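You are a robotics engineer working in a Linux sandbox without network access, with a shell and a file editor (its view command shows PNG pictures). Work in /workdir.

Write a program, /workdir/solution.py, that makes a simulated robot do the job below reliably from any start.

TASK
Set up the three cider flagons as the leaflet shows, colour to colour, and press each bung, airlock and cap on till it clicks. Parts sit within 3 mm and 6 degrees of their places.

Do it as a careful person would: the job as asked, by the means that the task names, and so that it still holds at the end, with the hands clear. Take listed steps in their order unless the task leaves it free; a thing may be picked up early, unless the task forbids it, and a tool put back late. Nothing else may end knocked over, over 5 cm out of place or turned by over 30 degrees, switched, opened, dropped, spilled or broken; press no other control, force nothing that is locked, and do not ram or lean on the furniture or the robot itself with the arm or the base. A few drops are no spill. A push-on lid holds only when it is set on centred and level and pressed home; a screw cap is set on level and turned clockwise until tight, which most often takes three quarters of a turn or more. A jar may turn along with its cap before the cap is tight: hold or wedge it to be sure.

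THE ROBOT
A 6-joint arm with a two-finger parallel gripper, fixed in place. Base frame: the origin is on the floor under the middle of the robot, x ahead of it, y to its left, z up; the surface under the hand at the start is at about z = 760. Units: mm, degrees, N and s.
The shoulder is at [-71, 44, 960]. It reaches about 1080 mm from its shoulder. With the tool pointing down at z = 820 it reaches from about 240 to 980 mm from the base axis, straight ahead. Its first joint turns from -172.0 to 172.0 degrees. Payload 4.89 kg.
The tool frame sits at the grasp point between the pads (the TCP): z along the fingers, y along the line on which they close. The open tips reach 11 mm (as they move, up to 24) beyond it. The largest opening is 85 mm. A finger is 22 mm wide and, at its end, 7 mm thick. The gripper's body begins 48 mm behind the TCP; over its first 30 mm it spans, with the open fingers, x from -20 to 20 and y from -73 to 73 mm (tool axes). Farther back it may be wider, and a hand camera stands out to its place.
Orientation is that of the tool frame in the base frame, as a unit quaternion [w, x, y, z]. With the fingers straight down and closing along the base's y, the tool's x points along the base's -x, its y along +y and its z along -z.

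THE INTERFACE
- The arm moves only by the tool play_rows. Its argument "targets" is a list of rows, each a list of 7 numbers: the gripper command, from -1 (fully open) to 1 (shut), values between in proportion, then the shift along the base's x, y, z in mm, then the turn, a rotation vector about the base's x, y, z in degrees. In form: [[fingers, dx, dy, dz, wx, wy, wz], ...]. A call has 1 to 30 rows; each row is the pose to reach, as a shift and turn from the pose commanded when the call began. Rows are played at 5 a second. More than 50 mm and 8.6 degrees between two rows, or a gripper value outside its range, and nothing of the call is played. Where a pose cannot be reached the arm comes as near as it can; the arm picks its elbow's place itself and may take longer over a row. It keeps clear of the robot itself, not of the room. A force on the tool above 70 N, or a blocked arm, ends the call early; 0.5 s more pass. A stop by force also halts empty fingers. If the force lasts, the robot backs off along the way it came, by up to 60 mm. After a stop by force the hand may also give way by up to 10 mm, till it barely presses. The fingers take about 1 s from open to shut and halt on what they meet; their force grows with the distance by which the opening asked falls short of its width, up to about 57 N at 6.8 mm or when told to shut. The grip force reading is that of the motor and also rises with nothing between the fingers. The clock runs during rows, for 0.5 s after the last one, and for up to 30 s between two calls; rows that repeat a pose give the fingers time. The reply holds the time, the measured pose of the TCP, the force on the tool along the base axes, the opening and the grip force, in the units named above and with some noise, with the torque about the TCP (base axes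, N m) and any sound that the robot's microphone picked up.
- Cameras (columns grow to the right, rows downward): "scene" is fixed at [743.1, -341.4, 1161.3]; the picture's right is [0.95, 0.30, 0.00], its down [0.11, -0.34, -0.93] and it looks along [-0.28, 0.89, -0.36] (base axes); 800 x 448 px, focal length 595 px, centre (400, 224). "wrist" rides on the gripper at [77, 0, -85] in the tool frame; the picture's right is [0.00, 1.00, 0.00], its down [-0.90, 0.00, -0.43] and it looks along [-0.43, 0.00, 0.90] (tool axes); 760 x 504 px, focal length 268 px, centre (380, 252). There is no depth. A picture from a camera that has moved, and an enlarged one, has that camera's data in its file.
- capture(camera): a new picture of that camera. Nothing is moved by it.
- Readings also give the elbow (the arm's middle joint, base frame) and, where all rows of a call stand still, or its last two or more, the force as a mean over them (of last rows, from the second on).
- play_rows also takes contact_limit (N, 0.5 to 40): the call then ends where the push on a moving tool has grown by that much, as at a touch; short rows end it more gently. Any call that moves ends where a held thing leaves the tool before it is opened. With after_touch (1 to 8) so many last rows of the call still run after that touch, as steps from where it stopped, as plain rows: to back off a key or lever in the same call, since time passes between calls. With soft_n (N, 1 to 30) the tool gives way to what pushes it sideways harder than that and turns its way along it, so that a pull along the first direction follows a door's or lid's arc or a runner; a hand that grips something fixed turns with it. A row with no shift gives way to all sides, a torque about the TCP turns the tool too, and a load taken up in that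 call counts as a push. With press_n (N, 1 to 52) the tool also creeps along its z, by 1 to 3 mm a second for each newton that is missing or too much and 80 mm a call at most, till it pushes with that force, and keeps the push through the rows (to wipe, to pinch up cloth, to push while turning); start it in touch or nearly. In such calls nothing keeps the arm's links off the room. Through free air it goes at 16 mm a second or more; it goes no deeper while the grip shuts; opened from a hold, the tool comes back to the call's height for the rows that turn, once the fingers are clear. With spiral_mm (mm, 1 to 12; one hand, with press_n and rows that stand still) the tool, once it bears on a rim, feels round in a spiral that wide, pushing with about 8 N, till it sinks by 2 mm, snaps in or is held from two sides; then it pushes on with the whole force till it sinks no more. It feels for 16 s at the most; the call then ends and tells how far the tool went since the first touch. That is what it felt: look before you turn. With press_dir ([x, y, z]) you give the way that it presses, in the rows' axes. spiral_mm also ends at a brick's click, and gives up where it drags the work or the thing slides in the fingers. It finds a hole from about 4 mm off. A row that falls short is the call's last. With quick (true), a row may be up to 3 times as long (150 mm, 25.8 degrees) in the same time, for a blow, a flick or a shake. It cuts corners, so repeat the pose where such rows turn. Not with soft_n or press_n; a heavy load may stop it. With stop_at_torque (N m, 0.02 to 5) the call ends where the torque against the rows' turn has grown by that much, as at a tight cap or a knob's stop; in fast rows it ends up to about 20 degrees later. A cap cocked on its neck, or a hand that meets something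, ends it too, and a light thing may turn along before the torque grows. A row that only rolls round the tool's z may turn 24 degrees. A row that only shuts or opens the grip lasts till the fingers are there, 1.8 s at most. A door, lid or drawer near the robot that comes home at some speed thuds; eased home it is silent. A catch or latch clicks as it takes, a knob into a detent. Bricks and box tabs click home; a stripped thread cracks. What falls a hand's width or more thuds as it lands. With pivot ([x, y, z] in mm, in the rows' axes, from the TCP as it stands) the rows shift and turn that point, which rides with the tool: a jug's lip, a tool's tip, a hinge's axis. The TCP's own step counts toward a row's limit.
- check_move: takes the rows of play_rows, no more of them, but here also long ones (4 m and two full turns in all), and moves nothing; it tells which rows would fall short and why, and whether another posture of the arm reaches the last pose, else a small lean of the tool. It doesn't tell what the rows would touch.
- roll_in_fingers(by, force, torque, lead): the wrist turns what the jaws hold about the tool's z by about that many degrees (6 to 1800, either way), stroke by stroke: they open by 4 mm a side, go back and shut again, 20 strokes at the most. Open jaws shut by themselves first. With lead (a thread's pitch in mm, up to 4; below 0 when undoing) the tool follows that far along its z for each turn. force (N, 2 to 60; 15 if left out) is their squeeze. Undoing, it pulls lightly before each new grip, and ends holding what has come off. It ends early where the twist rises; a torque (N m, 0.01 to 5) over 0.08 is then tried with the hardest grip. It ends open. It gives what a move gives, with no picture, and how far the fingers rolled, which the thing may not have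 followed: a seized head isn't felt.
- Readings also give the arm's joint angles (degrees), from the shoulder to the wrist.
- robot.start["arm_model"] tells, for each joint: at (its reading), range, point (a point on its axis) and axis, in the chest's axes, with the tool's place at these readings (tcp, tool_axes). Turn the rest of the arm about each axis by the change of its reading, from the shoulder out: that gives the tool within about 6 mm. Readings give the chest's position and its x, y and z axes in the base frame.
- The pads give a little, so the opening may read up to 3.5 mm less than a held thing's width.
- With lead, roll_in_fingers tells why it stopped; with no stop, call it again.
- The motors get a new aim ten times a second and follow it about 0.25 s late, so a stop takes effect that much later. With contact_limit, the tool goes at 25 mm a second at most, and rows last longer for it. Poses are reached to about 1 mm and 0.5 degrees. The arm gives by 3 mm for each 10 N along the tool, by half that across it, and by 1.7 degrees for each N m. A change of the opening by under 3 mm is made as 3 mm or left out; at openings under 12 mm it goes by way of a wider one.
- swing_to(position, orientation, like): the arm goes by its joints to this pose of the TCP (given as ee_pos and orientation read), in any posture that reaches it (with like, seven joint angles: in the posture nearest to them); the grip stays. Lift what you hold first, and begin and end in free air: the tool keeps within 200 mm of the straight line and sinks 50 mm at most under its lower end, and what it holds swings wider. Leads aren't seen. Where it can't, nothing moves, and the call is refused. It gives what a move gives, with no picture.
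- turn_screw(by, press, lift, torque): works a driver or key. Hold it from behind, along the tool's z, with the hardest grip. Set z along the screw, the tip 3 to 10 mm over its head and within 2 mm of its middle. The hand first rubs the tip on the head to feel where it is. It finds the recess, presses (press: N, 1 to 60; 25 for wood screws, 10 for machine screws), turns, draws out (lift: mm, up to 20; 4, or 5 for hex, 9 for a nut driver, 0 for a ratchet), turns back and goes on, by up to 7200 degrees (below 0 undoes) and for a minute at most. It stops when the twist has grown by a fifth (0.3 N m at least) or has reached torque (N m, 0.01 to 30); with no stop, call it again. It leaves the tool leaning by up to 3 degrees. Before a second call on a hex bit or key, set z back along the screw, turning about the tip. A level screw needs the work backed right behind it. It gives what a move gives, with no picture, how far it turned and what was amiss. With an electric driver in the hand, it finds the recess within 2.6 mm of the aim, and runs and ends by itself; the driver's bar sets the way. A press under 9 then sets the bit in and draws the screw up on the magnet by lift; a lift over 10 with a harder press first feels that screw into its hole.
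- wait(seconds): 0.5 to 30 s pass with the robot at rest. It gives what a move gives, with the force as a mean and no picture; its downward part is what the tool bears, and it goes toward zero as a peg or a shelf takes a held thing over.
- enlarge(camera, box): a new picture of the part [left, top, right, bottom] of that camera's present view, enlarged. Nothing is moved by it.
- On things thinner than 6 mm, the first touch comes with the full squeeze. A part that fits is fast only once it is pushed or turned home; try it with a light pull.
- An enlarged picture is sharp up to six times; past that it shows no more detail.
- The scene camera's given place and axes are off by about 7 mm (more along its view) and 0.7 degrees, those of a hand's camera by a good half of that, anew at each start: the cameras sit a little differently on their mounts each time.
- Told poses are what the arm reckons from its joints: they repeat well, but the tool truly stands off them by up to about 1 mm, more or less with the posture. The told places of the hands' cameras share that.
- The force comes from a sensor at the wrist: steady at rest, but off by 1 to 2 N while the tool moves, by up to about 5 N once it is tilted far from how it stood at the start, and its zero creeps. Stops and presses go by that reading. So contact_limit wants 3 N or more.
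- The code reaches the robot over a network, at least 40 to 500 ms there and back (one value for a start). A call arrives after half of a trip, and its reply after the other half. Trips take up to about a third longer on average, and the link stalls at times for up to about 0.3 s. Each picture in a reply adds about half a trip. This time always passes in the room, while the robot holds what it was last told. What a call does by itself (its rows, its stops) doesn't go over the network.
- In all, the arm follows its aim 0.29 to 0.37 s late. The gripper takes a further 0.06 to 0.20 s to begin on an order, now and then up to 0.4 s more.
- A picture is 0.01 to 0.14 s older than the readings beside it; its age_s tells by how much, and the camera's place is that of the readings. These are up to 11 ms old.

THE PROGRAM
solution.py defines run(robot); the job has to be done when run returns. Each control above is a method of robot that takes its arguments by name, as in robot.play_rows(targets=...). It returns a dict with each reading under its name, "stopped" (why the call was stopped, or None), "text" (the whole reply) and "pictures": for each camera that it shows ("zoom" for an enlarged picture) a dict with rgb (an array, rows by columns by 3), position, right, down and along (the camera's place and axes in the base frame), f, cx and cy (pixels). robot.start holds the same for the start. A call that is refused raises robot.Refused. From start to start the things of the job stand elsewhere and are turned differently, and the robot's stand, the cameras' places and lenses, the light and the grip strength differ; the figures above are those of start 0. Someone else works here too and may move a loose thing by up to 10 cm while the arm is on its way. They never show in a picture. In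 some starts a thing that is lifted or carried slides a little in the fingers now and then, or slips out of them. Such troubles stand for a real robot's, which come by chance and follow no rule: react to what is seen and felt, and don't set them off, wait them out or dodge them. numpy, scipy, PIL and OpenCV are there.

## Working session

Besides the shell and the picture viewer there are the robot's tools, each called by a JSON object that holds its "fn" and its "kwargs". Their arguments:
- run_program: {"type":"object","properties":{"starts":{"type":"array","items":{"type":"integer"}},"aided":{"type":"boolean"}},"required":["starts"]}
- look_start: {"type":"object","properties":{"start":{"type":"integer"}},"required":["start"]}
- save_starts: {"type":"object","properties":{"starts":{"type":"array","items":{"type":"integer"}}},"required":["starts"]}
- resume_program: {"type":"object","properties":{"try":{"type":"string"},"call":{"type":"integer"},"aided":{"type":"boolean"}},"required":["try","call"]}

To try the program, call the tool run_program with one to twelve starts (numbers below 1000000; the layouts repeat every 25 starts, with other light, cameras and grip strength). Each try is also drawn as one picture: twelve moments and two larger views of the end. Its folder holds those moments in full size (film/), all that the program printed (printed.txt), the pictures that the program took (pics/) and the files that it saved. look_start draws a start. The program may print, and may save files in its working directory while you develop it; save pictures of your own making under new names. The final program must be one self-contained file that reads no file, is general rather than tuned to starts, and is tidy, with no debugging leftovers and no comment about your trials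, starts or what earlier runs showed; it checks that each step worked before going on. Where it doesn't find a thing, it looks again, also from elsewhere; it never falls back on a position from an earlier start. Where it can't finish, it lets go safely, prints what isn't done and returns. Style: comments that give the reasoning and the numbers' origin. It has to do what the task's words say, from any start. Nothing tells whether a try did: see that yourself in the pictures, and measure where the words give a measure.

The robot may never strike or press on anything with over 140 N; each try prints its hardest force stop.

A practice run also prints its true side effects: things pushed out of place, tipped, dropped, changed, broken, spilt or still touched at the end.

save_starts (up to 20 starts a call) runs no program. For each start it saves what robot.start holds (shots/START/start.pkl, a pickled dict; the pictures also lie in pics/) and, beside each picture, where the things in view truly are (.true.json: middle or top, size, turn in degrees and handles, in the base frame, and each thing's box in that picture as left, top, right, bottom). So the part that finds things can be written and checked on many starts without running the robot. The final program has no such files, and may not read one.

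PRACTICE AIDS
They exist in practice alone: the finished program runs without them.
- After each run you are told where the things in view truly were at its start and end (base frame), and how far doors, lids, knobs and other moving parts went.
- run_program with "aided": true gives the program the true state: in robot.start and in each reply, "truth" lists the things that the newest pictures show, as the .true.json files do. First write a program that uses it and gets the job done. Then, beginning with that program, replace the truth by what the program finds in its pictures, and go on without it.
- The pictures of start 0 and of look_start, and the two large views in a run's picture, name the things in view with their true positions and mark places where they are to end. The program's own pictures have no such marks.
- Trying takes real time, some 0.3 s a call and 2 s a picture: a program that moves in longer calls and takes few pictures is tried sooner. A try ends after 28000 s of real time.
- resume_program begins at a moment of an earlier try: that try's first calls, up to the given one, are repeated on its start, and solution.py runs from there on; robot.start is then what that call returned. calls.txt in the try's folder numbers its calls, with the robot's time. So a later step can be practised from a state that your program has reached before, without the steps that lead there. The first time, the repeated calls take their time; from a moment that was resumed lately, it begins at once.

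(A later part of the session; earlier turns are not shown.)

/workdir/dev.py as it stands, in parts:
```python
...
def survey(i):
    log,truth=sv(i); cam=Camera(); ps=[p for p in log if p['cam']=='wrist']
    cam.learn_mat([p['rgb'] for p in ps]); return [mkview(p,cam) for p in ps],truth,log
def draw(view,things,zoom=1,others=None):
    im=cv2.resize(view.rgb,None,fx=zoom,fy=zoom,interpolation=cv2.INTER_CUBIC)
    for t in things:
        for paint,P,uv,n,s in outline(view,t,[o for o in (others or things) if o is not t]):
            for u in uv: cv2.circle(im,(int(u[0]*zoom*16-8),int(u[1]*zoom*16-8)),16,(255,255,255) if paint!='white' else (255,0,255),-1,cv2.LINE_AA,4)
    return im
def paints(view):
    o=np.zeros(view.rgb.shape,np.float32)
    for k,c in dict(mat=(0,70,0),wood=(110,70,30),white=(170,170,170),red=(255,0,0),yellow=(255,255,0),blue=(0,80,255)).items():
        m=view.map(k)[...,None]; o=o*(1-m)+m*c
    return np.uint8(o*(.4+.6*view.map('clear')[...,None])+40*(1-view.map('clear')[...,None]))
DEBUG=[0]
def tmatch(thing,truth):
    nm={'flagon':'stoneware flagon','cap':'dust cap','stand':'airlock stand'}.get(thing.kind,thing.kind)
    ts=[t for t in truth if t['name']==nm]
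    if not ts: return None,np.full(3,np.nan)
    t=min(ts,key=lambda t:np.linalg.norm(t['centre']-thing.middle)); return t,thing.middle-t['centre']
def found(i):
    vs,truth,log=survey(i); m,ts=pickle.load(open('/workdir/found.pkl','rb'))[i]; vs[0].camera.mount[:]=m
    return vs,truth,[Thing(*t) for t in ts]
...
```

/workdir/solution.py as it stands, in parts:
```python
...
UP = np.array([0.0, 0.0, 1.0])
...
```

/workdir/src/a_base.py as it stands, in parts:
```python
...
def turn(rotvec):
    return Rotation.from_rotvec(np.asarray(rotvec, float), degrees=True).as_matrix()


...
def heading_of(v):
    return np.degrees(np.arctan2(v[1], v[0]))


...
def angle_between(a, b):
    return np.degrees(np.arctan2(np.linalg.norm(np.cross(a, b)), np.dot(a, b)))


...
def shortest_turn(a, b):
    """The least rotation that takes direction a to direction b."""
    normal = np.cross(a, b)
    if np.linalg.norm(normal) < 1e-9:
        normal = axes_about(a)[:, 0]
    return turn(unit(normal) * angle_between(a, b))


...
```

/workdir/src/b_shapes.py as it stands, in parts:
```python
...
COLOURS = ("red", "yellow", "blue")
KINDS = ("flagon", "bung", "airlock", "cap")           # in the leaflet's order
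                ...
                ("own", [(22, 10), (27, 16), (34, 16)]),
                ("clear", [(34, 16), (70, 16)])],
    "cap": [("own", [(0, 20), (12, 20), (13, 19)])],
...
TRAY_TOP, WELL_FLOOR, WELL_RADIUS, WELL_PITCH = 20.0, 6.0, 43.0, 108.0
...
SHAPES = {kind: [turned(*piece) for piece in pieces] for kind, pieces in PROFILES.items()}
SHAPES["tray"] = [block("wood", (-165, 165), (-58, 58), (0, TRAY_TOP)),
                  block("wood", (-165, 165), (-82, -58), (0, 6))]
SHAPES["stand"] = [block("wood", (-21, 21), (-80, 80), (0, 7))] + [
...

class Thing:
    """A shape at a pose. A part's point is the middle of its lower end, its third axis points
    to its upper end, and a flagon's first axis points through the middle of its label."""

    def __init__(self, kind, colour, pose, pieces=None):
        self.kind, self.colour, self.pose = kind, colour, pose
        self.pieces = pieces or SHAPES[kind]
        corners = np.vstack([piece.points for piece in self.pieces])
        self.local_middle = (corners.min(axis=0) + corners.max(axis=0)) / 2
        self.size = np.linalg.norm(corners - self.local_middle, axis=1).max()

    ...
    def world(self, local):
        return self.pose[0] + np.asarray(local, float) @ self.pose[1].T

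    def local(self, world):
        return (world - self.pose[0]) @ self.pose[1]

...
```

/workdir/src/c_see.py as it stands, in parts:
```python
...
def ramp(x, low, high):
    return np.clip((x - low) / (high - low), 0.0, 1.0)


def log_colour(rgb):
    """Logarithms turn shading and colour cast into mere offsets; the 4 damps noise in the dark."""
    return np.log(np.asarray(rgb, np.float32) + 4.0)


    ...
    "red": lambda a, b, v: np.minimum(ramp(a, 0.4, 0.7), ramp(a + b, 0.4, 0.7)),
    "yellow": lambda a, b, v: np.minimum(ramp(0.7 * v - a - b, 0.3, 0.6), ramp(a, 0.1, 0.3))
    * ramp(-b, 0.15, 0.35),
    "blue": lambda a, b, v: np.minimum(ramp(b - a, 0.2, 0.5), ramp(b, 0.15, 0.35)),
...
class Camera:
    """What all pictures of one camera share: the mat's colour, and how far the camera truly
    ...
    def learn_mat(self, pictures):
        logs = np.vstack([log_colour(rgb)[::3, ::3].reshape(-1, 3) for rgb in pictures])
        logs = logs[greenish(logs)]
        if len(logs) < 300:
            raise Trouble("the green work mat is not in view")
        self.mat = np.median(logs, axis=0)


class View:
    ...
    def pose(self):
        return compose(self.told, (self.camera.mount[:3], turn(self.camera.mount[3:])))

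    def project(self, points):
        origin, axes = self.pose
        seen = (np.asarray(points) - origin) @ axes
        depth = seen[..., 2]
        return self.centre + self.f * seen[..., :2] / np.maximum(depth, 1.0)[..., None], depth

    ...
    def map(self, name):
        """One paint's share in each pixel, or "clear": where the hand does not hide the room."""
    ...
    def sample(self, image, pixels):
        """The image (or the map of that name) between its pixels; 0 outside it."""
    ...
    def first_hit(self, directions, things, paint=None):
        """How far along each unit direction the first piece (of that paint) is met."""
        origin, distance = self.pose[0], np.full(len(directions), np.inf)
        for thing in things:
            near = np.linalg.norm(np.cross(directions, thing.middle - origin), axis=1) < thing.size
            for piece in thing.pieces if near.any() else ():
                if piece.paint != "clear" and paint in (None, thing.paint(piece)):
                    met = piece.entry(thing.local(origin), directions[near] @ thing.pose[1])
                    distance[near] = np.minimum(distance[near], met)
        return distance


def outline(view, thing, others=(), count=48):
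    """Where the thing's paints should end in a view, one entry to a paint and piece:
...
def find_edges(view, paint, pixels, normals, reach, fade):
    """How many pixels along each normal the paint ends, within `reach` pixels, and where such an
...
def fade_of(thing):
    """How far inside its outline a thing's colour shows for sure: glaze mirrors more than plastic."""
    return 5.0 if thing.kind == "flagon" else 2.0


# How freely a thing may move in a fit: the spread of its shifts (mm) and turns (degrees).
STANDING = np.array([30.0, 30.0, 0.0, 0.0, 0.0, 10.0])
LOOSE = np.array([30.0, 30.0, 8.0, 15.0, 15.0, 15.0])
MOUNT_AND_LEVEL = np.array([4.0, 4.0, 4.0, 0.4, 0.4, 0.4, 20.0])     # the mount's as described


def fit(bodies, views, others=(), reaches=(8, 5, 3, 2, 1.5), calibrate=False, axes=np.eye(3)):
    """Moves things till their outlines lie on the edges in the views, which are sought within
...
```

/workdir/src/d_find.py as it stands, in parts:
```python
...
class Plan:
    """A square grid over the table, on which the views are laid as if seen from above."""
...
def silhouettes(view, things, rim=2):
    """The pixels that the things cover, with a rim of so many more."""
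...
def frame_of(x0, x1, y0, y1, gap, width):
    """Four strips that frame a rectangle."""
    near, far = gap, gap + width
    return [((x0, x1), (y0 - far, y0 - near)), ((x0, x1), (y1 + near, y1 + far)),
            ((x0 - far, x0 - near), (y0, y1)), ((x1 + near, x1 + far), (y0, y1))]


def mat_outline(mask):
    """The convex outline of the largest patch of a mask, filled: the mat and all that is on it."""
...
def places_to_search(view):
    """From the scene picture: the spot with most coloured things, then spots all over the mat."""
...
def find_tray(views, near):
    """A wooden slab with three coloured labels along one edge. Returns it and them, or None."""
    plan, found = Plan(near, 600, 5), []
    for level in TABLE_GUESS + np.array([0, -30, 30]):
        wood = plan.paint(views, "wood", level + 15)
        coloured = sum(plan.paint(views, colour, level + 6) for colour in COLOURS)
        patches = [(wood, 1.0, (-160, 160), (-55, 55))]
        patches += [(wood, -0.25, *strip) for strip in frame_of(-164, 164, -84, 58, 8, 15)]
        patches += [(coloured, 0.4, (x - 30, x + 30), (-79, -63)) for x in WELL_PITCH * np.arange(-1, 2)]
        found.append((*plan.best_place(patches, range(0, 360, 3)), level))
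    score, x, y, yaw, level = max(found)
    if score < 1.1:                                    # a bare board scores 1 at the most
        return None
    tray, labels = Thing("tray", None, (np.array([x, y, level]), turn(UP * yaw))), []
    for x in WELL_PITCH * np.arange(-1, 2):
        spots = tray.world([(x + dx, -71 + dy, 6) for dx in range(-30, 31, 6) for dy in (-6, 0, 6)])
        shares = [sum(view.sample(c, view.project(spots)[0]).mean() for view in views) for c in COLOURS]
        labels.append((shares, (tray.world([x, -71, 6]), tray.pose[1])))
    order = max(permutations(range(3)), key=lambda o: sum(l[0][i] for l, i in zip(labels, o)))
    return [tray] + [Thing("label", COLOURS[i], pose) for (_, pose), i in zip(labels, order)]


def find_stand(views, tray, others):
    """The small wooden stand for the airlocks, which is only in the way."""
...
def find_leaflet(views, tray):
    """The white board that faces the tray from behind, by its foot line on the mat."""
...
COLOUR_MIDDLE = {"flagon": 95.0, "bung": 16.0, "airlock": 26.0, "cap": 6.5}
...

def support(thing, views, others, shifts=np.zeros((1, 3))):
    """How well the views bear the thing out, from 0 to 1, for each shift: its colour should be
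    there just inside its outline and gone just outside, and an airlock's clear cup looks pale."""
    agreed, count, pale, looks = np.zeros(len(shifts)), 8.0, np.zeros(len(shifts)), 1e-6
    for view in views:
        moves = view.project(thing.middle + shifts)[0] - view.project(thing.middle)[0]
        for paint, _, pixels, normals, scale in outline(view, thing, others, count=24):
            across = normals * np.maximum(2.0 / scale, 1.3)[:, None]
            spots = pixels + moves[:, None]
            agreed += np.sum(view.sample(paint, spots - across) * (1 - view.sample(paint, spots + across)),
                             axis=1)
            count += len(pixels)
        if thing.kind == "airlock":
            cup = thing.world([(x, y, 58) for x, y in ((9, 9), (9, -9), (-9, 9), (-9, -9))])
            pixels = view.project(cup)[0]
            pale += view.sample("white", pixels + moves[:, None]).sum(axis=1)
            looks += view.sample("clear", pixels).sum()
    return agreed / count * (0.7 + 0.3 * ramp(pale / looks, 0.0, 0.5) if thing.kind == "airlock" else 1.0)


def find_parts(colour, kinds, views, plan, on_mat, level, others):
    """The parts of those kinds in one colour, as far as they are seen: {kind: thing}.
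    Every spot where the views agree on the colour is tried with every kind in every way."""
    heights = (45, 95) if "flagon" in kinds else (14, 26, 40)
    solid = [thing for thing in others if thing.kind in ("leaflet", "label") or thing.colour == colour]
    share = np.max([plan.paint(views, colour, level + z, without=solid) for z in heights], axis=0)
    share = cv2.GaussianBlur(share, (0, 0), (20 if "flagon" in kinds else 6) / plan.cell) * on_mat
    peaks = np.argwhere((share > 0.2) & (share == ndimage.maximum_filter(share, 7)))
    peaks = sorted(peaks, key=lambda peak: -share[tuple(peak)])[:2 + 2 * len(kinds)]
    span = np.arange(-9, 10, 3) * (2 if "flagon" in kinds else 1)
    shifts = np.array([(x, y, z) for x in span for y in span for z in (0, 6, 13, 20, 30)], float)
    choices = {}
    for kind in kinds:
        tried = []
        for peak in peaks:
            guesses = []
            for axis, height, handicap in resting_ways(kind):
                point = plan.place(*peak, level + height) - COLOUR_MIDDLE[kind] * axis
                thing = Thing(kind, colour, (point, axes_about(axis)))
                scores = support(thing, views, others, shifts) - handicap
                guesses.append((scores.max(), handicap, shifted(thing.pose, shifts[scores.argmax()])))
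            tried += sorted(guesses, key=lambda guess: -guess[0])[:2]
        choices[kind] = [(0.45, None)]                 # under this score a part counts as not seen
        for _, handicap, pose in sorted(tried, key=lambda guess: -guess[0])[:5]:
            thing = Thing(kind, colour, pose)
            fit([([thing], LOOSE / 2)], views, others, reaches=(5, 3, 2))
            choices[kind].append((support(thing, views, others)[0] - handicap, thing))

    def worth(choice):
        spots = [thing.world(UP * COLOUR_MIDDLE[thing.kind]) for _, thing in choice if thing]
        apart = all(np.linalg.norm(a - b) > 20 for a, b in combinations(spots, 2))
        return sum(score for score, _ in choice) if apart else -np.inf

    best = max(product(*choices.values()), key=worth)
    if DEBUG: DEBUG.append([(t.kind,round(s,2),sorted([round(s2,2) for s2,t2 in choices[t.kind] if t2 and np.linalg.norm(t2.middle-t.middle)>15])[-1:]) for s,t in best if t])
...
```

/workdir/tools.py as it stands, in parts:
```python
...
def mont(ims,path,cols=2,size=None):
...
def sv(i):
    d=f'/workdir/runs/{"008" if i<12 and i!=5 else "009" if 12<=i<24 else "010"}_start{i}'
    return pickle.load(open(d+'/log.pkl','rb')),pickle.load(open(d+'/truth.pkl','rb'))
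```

View /workdir/v/a.png

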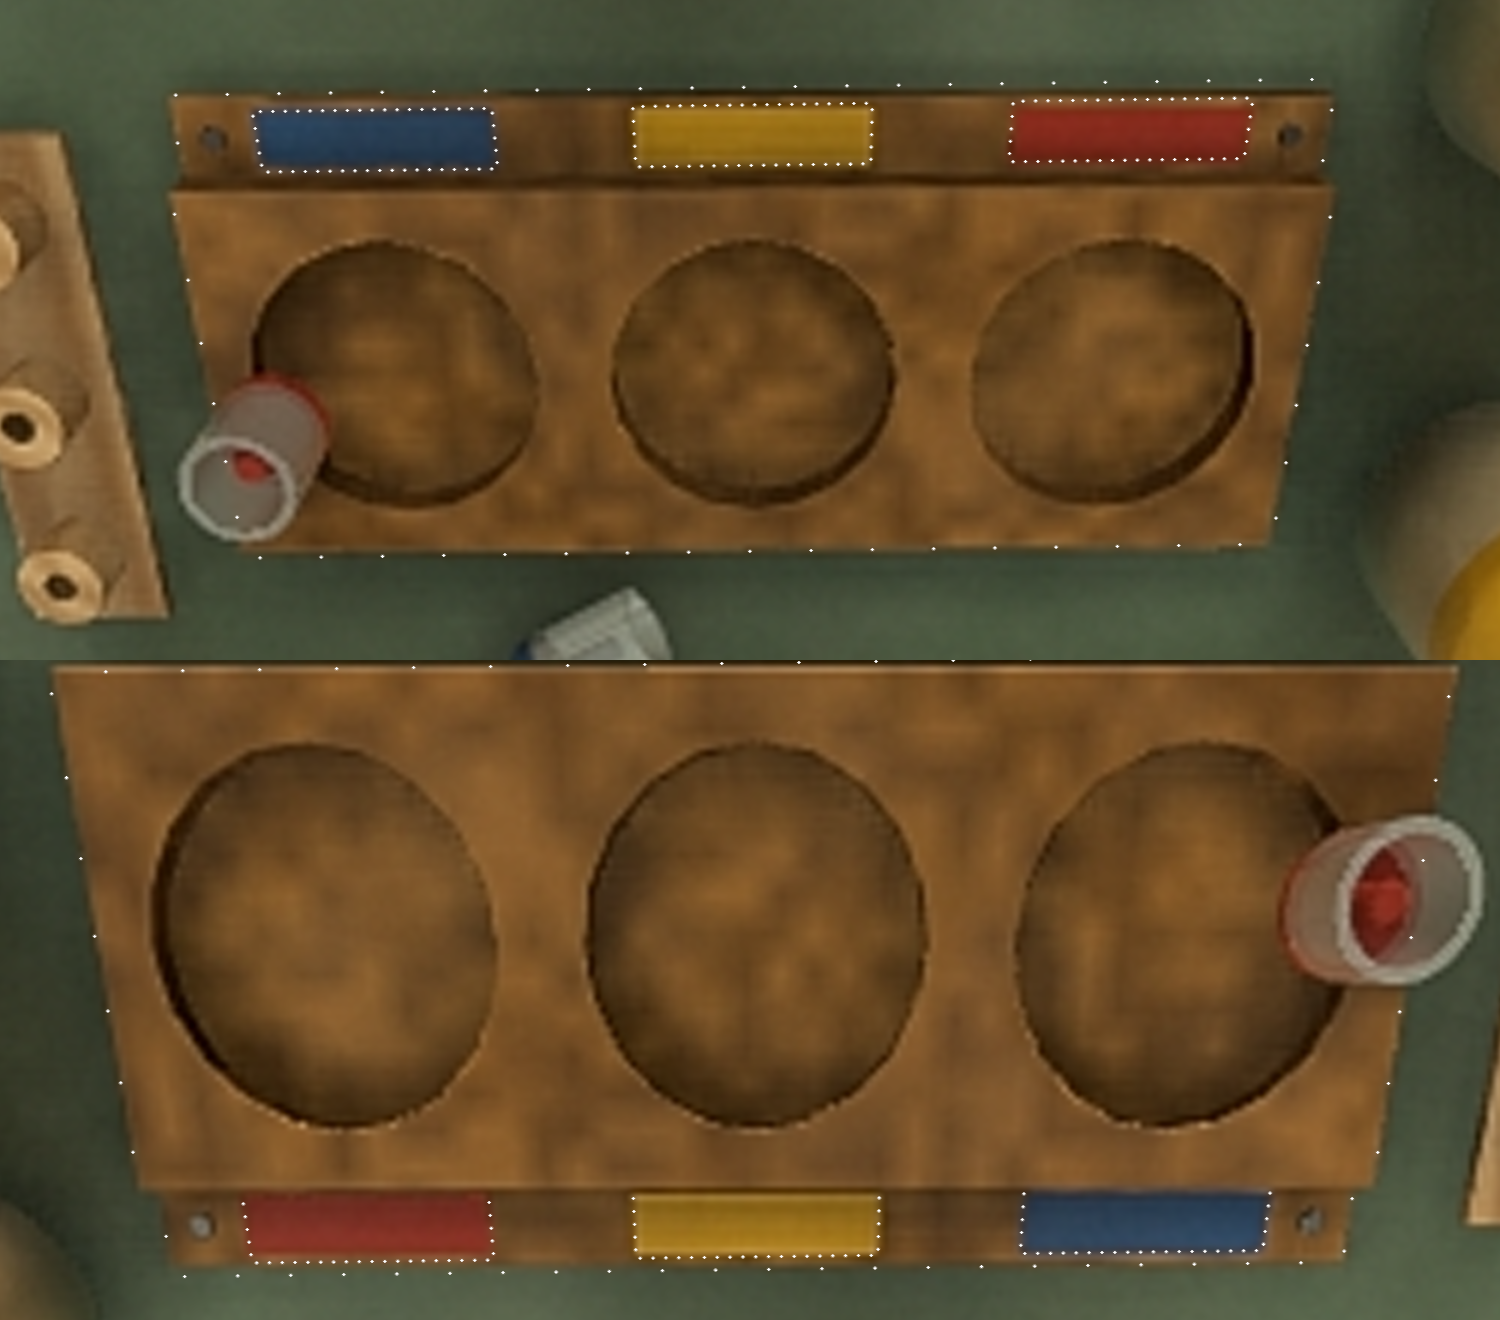

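```bash
cd /workdir; python - <<'E'
s=open('src/b_shapes.py').read()
s=s.replace('("clear", [(34, 16), (70, 16)])]','("white", [(34, 16), (70, 16)])]                # the clear cup looks pale').replace("(-82, -58)","(-80, -58)")
s=s.replace('''[(34, 16), (70, 16)])]                # the clear cup looks pale,''','''[(34, 16), (70, 16)])],               # the clear cup looks pale''')
s=s.replace('''class Thing:
''','''# How freely a thing may move in a fit: the spread of its shifts (mm) and turns (degrees).
STANDING = np.array([30.0, 30.0, 0.0, 0.0, 0.0, 10.0])
LOOSE = np.array([20.0, 20.0, 6.0, 10.0, 10.0, 10.0])


class Thing:
''').replace('''        self.pieces = pieces or SHAPES[kind]
''','''        self.pieces = pieces or SHAPES[kind]
        self.freedom = STANDING
''')
open('src/b_shapes.py','w').write(s)
s=open('src/c_see.py').read()
s=s.replace('''if piece.paint != "clear" and paint in (None, thing.paint(piece)):''','''if paint in (None, thing.paint(piece)):''')
a=s.index('# How freely a thing')
s=s[:a]+'''# The spread of the hand camera's mount, as described (mm, degrees), and of the table's level.
MOUNT_AND_LEVEL = np.array([4.0, 4.0, 4.0, 0.4, 0.4, 0.4, 20.0])


def fit(things, views, others=(), reaches=(8, 5, 3, 2, 1.5), calibrate=False, axes=np.eye(3)):
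    """Moves things, within their freedom along `axes`, till their outlines lie on the edges in
    the views; these are sought within each of the `reaches` (mm) in turn. With `calibrate` the
    camera's mount and the table's level are found as well. Returns the share of each thing's
    visible outline that was matched."""
    camera, size = views[0].camera, 6 * len(things) + 7
    spread = np.concatenate([thing.freedom for thing in things] + [MOUNT_AND_LEVEL * calibrate])
    moved = np.zeros(size)                             # so far, in units of the spread
    moved[-7:-1] = camera.mount / MOUNT_AND_LEVEL[:6] * calibrate
    for reach in reaches:
        rows, errors, sigmas = [np.zeros((0, size))], [[]], [[]]
        matched, total = np.zeros(len(things)), np.full(len(things), 4.0)
        for view, (index, thing) in product(views, enumerate(things)):
            origin, eye = view.pose
            rest = [other for other in (*things, *others) if other is not thing]
            for paint, points, pixels, normals, scale in outline(view, thing, rest):
                offset, ok = find_edges(view, paint, pixels, normals, max(reach / scale.mean(), 1.5),
                                        fade_of(thing) / scale.mean())
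                sigma = np.maximum(0.35 * scale, 0.3)  # a third of a pixel, or the shapes' own error
                matched[index] += np.sum(ok & (np.abs(offset) * scale < 3 * sigma))
                total[index] += len(ok)
                # The way in which each point has to move to shift its edge by 1 mm.
                slope = -np.sum(normals * (pixels - view.centre), axis=1) / view.f
                way = np.column_stack([normals, slope]) @ eye.T
                row = np.zeros((len(ok), size))
                row[:, 6 * index:6 * index + 6] = np.hstack(
                    [way @ axes, np.radians(np.cross(points - thing.middle, way)) @ axes])
                row[:, -7:] = np.hstack(
                    [-way @ eye, -np.radians(np.cross(points - origin, way)) @ eye, way[:, 2:]])
                rows.append(row[ok])
                errors.append((offset * scale)[ok])
                sigmas.append(sigma[ok])
        rows, errors, sigmas = np.vstack(rows) * spread, np.concatenate(errors), np.concatenate(sigmas)
        step = np.zeros(size)
        for width in (reach, reach / 2, reach / 4, reach / 8):       # ever stricter with outliers
            misfit = (errors - rows @ step) / np.maximum(width, 2 * sigmas)
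            # Neighbouring edge points err alike: eight of them count as one.
            weighted = rows.T / (8 * sigmas ** 2 * (1 + misfit ** 2) ** 2)
            step = np.linalg.solve(weighted @ rows + np.eye(size), weighted @ errors - moved)
        moved += step
        step *= spread
        camera.mount += step[-7:-1]
        for index, thing in enumerate(things):
            shift, spin = step[6 * index:6 * index + 6].reshape(2, 3) @ axes.T
            pivot, spin = thing.middle, turn(spin)
            thing.pose = (pivot + spin @ (thing.pose[0] - pivot) + shift + UP * step[-1],
                          spin @ thing.pose[1])
    return matched / total
'''
open('src/c_see.py','w').write(s)
s=open('src/d_find.py').read()
a=s.index('def support'); b=s.index('def find_parts')
s=s[:a]+'''def support(thing, views, others, shifts=np.zeros((1, 3))):
    """How well the views bear the thing out, from 0 to 1, for each shift: its paints should be
    there just inside its outline and gone just outside."""
    agreed, count = np.zeros(len(shifts)), 8.0
    for view in views:
        moves = view.project(thing.middle + shifts)[0] - view.project(thing.middle)[0]
        for paint, _, pixels, normals, scale in outline(view, thing, others, count=24):
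            spots, pixel = pixels + moves[:, None], normals / scale[:, None]
            inside = view.sample(paint, spots - pixel * np.maximum(fade_of(thing), 1.5 * scale)[:, None])
            outside = view.sample(paint, spots + pixel * np.maximum(2.0, 1.5 * scale)[:, None])
            agreed += np.sum(inside * (1 - outside), axis=1)
            count += len(pixels)
    return agreed / count


def settle(part, level):
    """A part that stands about upright, and about at the height of the mat, a well's floor or
    the tray's top, does so exactly. That leaves a fit only its place to find."""
    floor = min(level + np.array([0, WELL_FLOOR, TRAY_TOP]), key=lambda z: abs(z - part.pose[0][2]))
    part.freedom = LOOSE
    if part.kind != "airlock" and angle_between(part.axis, UP) < 15 and abs(floor - part.pose[0][2]) < 4:
        spot = part.world(UP * COLOUR_MIDDLE[part.kind])
        part.pose = np.array([*spot[:2], floor]), shortest_turn(part.axis, UP) @ part.pose[1]
        part.freedom = STANDING * [1, 1, 1, 1, 1, 0]


'''+s[b:]
s=s.replace("(share > 0.2)","(share > 0.1)")
s=s.replace('''            fit([([thing], LOOSE / 2)], views, others, reaches=(5, 3, 2))
''','''            thing.freedom = LOOSE * ([1, 1, 1, 1, 1, 1] if kind == "airlock" else [1, 1, 1, 0.3, 0.3, 1])
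            fit([thing], views, others, reaches=(6, 4, 3, 2))
            settle(thing, level)
''')
s=s.replace("choices[kind] = [(0.45, None)] ","choices[kind] = [(0.35, None)] ")
s=s.replace("frame_of(-164, 164, -84, 58, 8, 15)","frame_of(-165, 165, -80, 58, 8, 15)").replace("-71 + dy","-70 + dy").replace("[x, -71, 6]","[x, -70, 6]").replace("(-79, -63)","(-78, -62)")
open('src/d_find.py','w').write(s)
E
cat > t.py <<'E'
from dev import *
import multiprocessing as mp
cv2.setNumThreads(1)
def job(i):
    vs,truth,log=survey(i); t0=time.time()
    sc=Camera(); sc.learn_mat([log[0]['rgb']]); pl=places_to_search(View(log[0],sc))
    tr=find_tray(vs[:1],pl[0])
    fit(tr,vs,reaches=(15,12,8,5,3,2,2),calibrate=True)
    lf=find_leaflet(vs,tr[0]); st=find_stand(vs,tr[0],[lf] if lf else [])
    fit([lf,st],vs,tr,reaches=(15,10,6,4,3))
    lv=tr[0].pose[0][2]; plan=Plan(tr[0].pose[0],520,4); on=mat_outline(plan.paint(vs,'mat',lv)>.5)
    others=tr+[lf,st]; parts=[]; del DEBUG[1:]
    for kinds in (KINDS[:1],KINDS[1:]):
        for c in COLOURS: parts+=find_parts(c,kinds,vs,plan,on,lv,others+parts).values()
    q=fit(others+parts,vs,reaches=(4,3,2),calibrate=True); lv=tr[0].pose[0][2]
    err=[np.linalg.norm(tmatch(p,truth)[1]-[0,0,lv-740]) for p in parts]
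    sc=[x for d in DEBUG[1:] for x in d]
    print(i,len(parts),'yaw %.1f z %.1f'%(heading_of(tr[0].pose[1][:,0]),lv),'err %.1f'%max(err),parts[int(np.argmax(err))],'low',sorted(sc,key=lambda x:x[1])[0],'tight',min([x for x in sc if x[2]] or [(0,1,[0])],key=lambda x:x[1]-x[2][0]),[round(angle_between(p.axis,UP)) for p in parts if p.kind=='airlock'],sum(p.freedom is LOOSE for p in parts),'q %.2f %.2f'%(q[4],q[6:].min()),flush=True)
    return vs[0].camera.mount,[(t.kind,t.colour,t.pose) for t in others+parts]
np.set_printoptions(legacy='1.25')
with mp.Pool(2) as P: R=P.map(job,range(25),1)
pickle.dump(R,open('found.pkl','wb'))
E
OMP_NUM_THREADS=1 python t.py | sort -n
```

```text
0 12 yaw -45.0 z 740.3 err 1.9 yellow airlock low ('airlock', 0.36, [0.45]) tight ('airlock', 0.36, [0.45]) [91, 0, 90] 3 q 0.91 0.62
1 12 yaw -90.0 z 739.9 err 1.7 red cap low ('flagon', 0.55, [0.24]) tight ('airlock', 0.74, [0.51]) [91, 90, 91] 3 q 0.88 0.83
2 12 yaw -45.1 z 741.1 err 12.8 yellow bung low ('flagon', 0.56, [0.23]) tight ('bung', 0.92, [0.85]) [90, 90, 81] 4 q 0.93 0.78
3 12 yaw -44.9 z 738.9 err 1.7 blue bung low ('flagon', 0.47, [0.25]) tight ('flagon', 0.47, [0.25]) [90, 90, 92] 3 q 0.89 0.86
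4 12 yaw -45.2 z 736.9 err 2.4 red cap low ('flagon', 0.56, [0.28]) tight ('flagon', 0.58, [0.33]) [90, 90, 90] 3 q 0.94 0.79
5 12 yaw -45.1 z 738.9 err 2.6 blue airlock low ('airlock', 0.67, [0.43]) tight ('airlock', 0.67, [0.43]) [92, 91, 91] 3 q 0.92 0.83
6 12 yaw -45.1 z 738.9 err 2.3 blue flagon low ('flagon', 0.43, [0.26]) tight ('flagon', 0.43, [0.26]) [88, 94, 90] 3 q 0.94 0.76
7 11 yaw -90.1 z 740.4 err 1.8 red cap low ('flagon', 0.63, [0.38]) tight ('bung', 0.93, [0.85]) [91, 103, 91] 3 q 0.93 0.81
8 11 yaw -45.0 z 741.6 err 6.0 yellow bung low ('flagon', 0.52, [0.35]) tight ('flagon', 0.52, [0.35]) [88, 88, 90] 3 q 0.91 0.78
9 12 yaw -44.9 z 739.1 err 1.9 blue cap low ('flagon', 0.44, [0.29]) tight ('bung', 0.93, [0.86]) [97, 94, 91] 3 q 0.92 0.79
10 12 yaw -45.1 z 742.6 err 1.3 yellow flagon low ('flagon', 0.64, [0.21]) tight ('flagon', 0.64, [0.37]) [90, 90, 88] 3 q 0.92 0.80
11 11 yaw -45.1 z 739.5 err 2.4 blue airlock low ('flagon', 0.42, [0.18]) tight ('flagon', 0.42, [0.18]) [91, 91] 2 q 0.91 0.73
12 12 yaw -45.0 z 739.7 err 1.9 blue airlock low ('flagon', 0.57, [0.31]) tight ('bung', 0.92, [0.85]) [91, 91, 90] 3 q 0.91 0.80
13 12 yaw -45.1 z 738.7 err 1.9 red airlock low ('airlock', 0.39, [0.5]) tight ('airlock', 0.39, [0.5]) [2, 91, 91] 3 q 0.94 0.63
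14 12 yaw -180.0 z 740.8 err 2.4 blue airlock low ('flagon', 0.47, [0.36]) tight ('flagon', 0.47, [0.36]) [89, 90, 91] 3 q 0.90 0.76
15 12 yaw -45.1 z 738.8 err 2.6 blue bung low ('flagon', 0.54, [0.2]) tight ('flagon', 0.54, [0.2]) [90, 92, 90] 3 q 0.81 0.81
16 12 yaw -179.9 z 741.5 err 1.9 red cap low ('flagon', 0.43, [0.22]) tight ('bung', 0.91, [0.83]) [82, 91, 90] 3 q 0.86 0.78
17 12 yaw 45.0 z 741.5 err 2.9 red airlock low ('flagon', 0.57, [0.27]) tight ('bung', 0.93, [0.85]) [78, 92, 90] 3 q 0.87 0.79
18 12 yaw -45.0 z 740.7 err 1.6 yellow bung low ('flagon', 0.43, [0.23]) tight ('flagon', 0.43, [0.23]) [91, 88, 91] 3 q 0.90 0.76
19 11 yaw -44.9 z 738.9 err 2.8 blue bung low ('flagon', 0.69, [0.3]) tight ('bung', 0.84, [0.75]) [89, 90, 91] 3 q 0.89 0.85
20 12 yaw -45.1 z 739.4 err 3.0 blue airlock low ('flagon', 0.4, [0.24]) tight ('bung', 0.91, [0.84]) [97, 102, 91] 3 q 0.93 0.75
21 12 yaw -45.0 z 741.5 err 1.2 blue airlock low ('airlock', 0.5, [0.36]) tight ('airlock', 0.5, [0.36]) [92, 92, 92] 3 q 0.88 0.79
22 12 yaw -45.1 z 740.3 err 2.9 blue airlock low ('flagon', 0.43, [0.28]) tight ('bung', 0.91, [0.85]) [91, 91, 92] 3 q 0.93 0.79
23 11 yaw -89.9 z 741.8 err 2.9 yellow flagon low ('flagon', 0.4, [0.4]) tight ('flagon', 0.4, [0.4]) [87, 91] 2 q 0.95 0.78
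24 12 yaw -45.1 z 740.7 err 1.2 yellow bung low ('flagon', 0.51, [0.23]) tight ('bung', 0.92, [0.84]) [89, 93, 90] 3 q 0.90 0.76
```

```bash
cd /workdir; cat > t3.py <<'E'
from dev import *
ims=[]
nm={'stoneware flagon':'flagon','dust cap':'cap','bung':'bung','airlock':'airlock'}
for i in (2,7,8,11,19,23):
    vs,truth,ts=found(i)
    for t in truth:
        if t['name'] in nm:
            d=min([np.linalg.norm(p.middle-t['centre']) for p in ts if p.kind==nm[t['name']]])
            if d>5:
                print(i,t['name'],t['centre'],t['tilt'],ts[0].local(np.array(t['centre'])).round(),d)
                for v in vs[-4:]:
                    u=np.int32(v.project(t['centre'])[0]); h=50 if 'stone' in t['name'] else 25; z=200//(2*h)
                    for im in (draw(v,ts,z),cv2.resize(paints(v),None,fx=z,fy=z)):
                        ims.append(cv2.warpAffine(im,np.float32([[1,0,(h-u[0])*z],[0,1,(h-u[1])*z]]),(200,200)))
mont(ims,'v/a.png',8)
E
python t3.py
```

```text
2 bung [414.0, 519.0, 753.0] 0 [-239. -248.   12.] 13.90430440222635
7 stoneware flagon [1014.0, 175.0, 807.0] 0 [-241.  255.   67.] 294.84541809688733
8 stoneware flagon [631.0, 879.0, 807.0] 0 [-241.  159.   65.] 158.16989371552538
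8 bung [613.0, 496.0, 753.0] 0 [  17. -124.   11.] 7.652456516770161
11 airlock [553.0, 502.0, 775.0] 0 [171. -12.  36.] 117.54686559514506
19 stoneware flagon [524.0, 847.0, 807.0] 0 [-242.  161.   68.] 370.54391291475577
23 airlock [821.0, -87.0, 781.0] 0 [74. 13. 39.] 86.52642686265595
```

View /workdir/v/a.png

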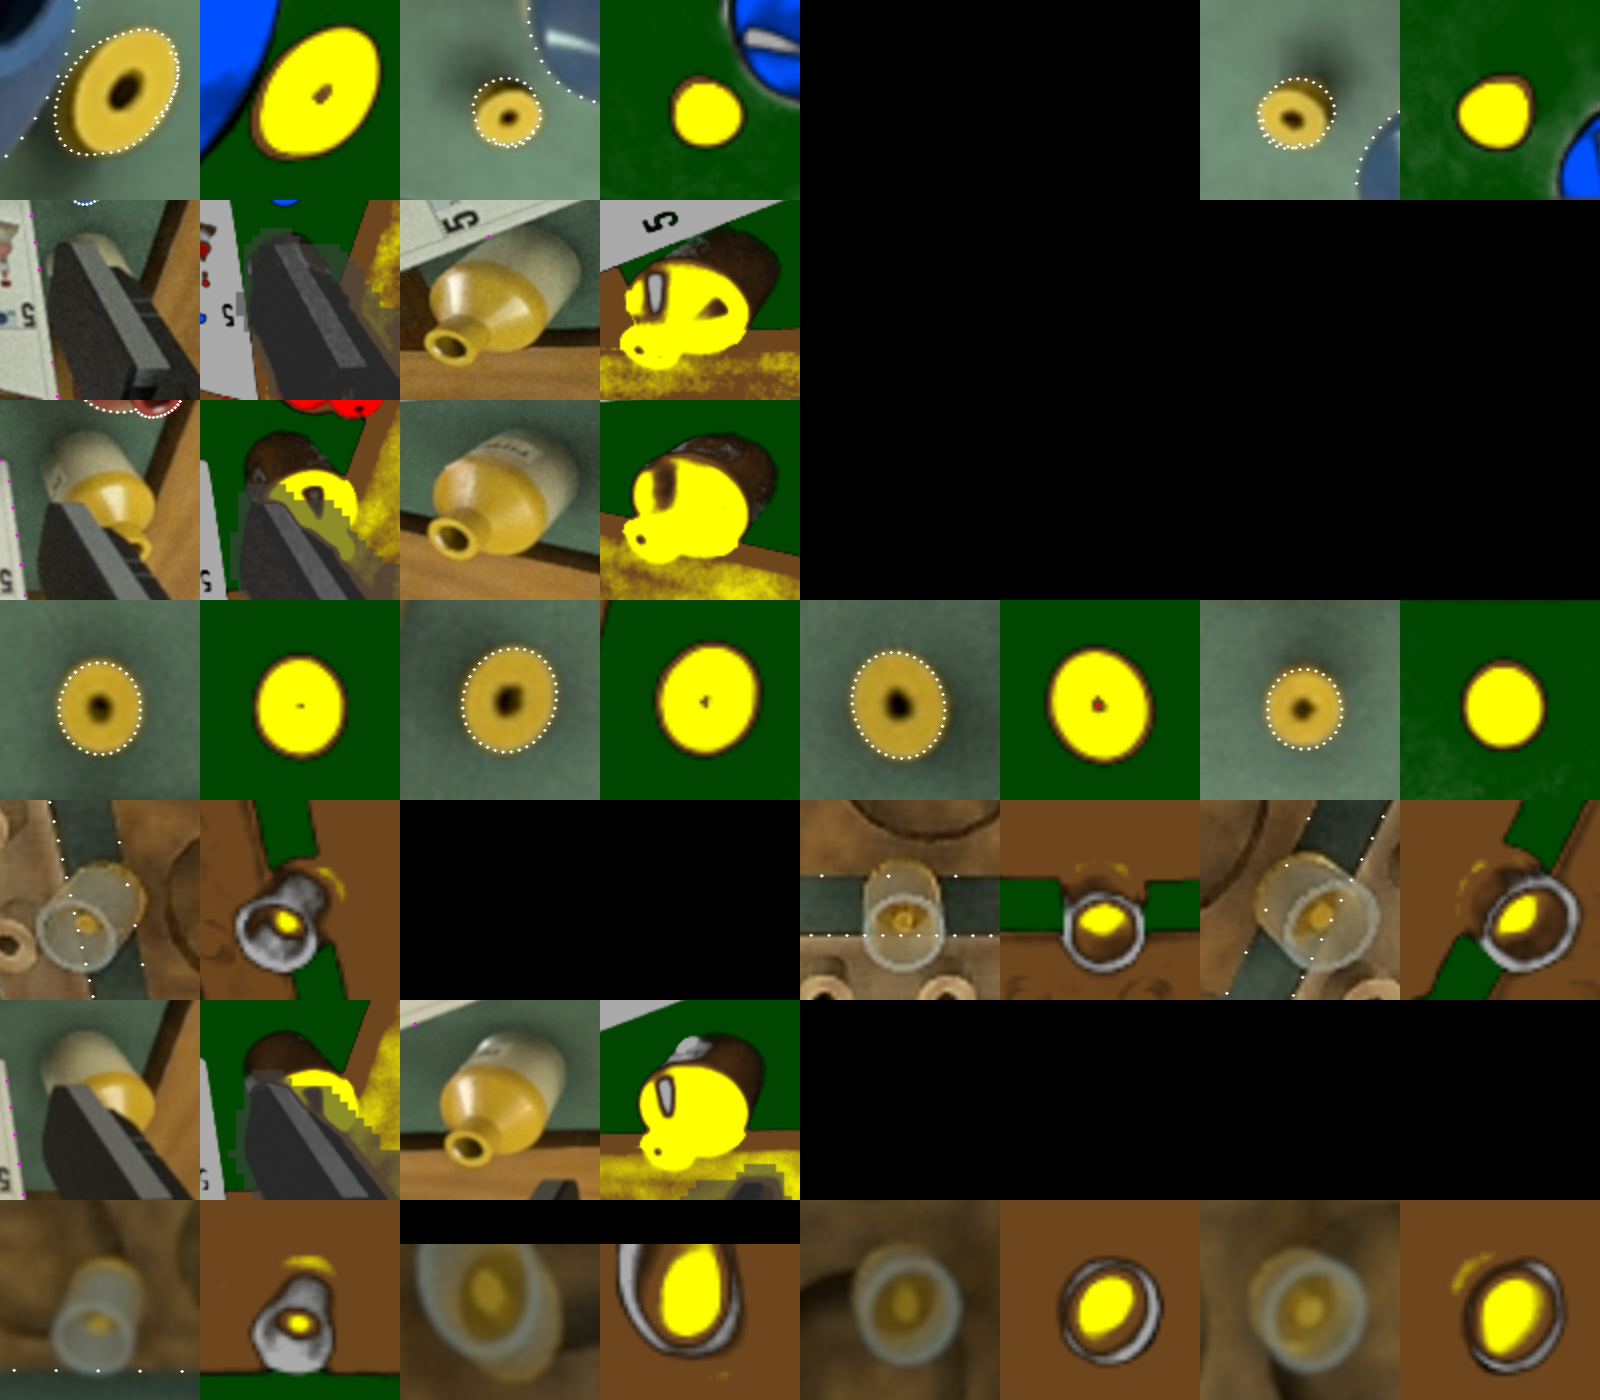

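```bash
cd /workdir; cat > t3.py <<'E'
from dev import *
Y=[];W=[];B=[];Rr=[];F=[]
for i in range(25):
    vs,truth,ts=found(i)
    for v in vs[-4:]:
        L=log_colour(cv2.GaussianBlur(v.rgb,(0,0),.6))-v.camera.mat; f=np.dstack([L[...,0]-L[...,1],L[...,2]-L[...,1],L.max(2)])
        for c,o in(('yellow',Y),('blue',B),('red',Rr)):
            m=silhouettes(v,[Thing(t.kind,c,t.pose,[p for p in t.pieces if p.paint=='own']) for t in ts if t.colour==c and t.kind in('flagon','cap','bung')],0)
            m&=~silhouettes(v,[t for t in ts if t.colour!=c and t.kind in('flagon','leaflet')])
            m=ndimage.binary_erosion(m,iterations=2)&(v.map('clear')>.5); o.append(f[m])
        P=ts[0].world([(x,y,20) for x in range(-440,-380,3) for y in range(-50,150,3)]); uv=v.project(P)[0]
        ok=(v.sample('clear',uv)>.5)&(v.sample(np.float32(silhouettes(v,ts)),uv)<.1); W.append(v.sample(f,uv)[ok])
Y,W,B,Rr=map(np.vstack,(Y,W,B,Rr))
def plot(sets,i,j,ri,rj):
    im=np.zeros((500,500,3))
    for S,c in sets:
        h=np.histogram2d(S[:,j],S[:,i],125,[rj[::1],ri])[0][::-1]; h=np.log1p(h)/np.log1p(h.max()); im+=cv2.resize(h,(500,500),interpolation=0)[...,None]*c
    im=np.uint8(np.clip(im,0,255))
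    for a in np.arange(-2,2,.2):
        x=int((a-ri[0])/(ri[1]-ri[0])*500); y=int(500-(a-rj[0])/(rj[1]-rj[0])*500)
        cv2.putText(im,'%.1f'%a,(x-10,495),0,.35,(255,255,255)); cv2.putText(im,'%.1f'%a,(0,y+3),0,.35,(255,255,255))
    return im
S=[(Y,(200,200,0)),(W,(200,0,200)),(B,(0,120,255)),(Rr,(255,40,40))]
mont([plot(S,0,1,(-.6,1.6),(-1.8,.9)),plot(S[:2],2,1,(-.8,1.3),(-1.8,.4)),plot(S[:2],2,0,(-.8,1.3),(0,1.2))],'v/a.png',3)
for name,fn in (('old',PAINTS['yellow']),('new',lambda a,b,v:np.minimum(ramp(.5*v-2*a-b,-.12,.15),ramp(a,.1,.3))*ramp(-b,.15,.35))): print(name,fn(*Y.T).mean(),fn(*W.T).mean())
print(PAINTS['red'](*Rr.T).mean(),PAINTS['blue'](*B.T).mean(),PAINTS['red'](*W.T).mean())
E
python t3.py
```

```text
old 0.9536983 0.5026715
new 0.9363923 0.006611825
0.9706392 0.89822215 0.0
```

View /workdir/v/a.png

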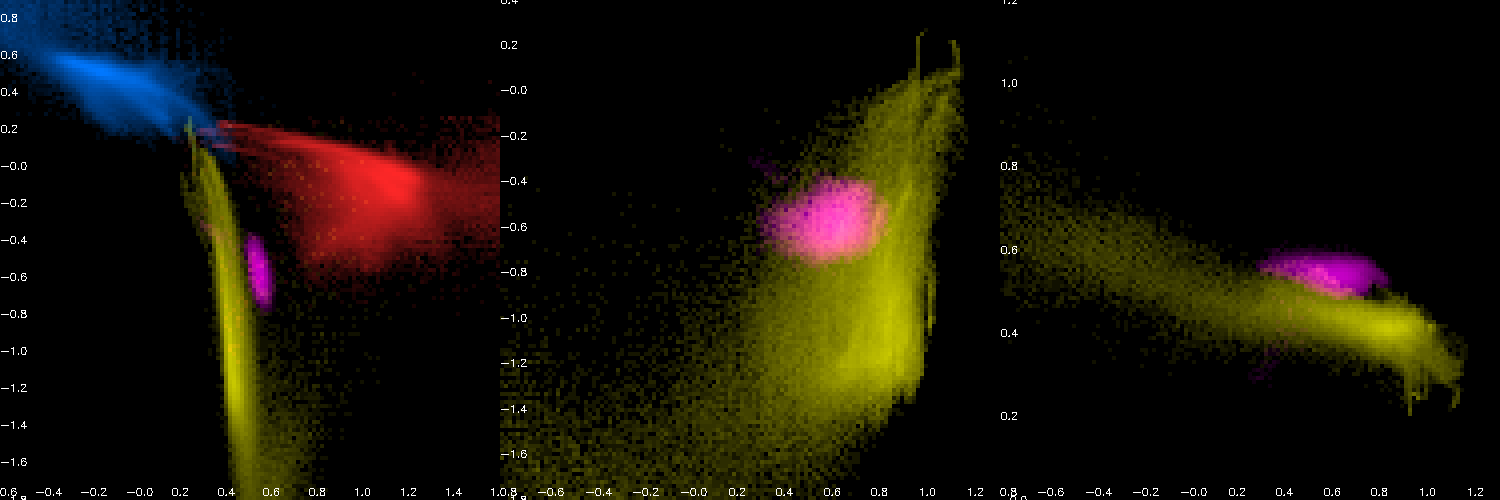

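```bash
cd /workdir; python - <<'E'
s=open('src/c_see.py').read()
s=s.replace('''    "yellow": lambda a, b, v: np.minimum(ramp(0.7 * v - a - b, 0.3, 0.6), ramp(a, 0.1, 0.3))
    * ramp(-b, 0.15, 0.35),''','''    "yellow": lambda a, b, v: np.minimum(ramp(0.5 * v - 2 * a - b, -0.12, 0.15), ramp(a, 0.1, 0.3))
    * ramp(-b, 0.15, 0.35),''')
open('src/c_see.py','w').write(s)
E
cat > t3.py <<'E'
from dev import *
ims=[]
for i in range(25):
    vs,truth,ts=found(i); lf=ts[4]; out=[]
    for t in truth:
        if t['name'] in('stoneware flagon','dust cap','bung','airlock'):
            l=lf.local(np.array(t['centre'])); r=42 if 'stone' in t['name'] else 25
            if abs(l[0])<210+r+12 and l[1]>-r+5: out.append((t['name'][:5],int(l[0]),int(l[1])))
    if out: print(i,out)
    if i in(7,16):
        log=sv(i)[0]; ims+=[log[0]['rgb'],draw(vs[-3],ts[4:5])]
mont(ims,'v/a.png',2)
E
python t3.py
```

```text
21 [('airlo', 148, -19)]
```

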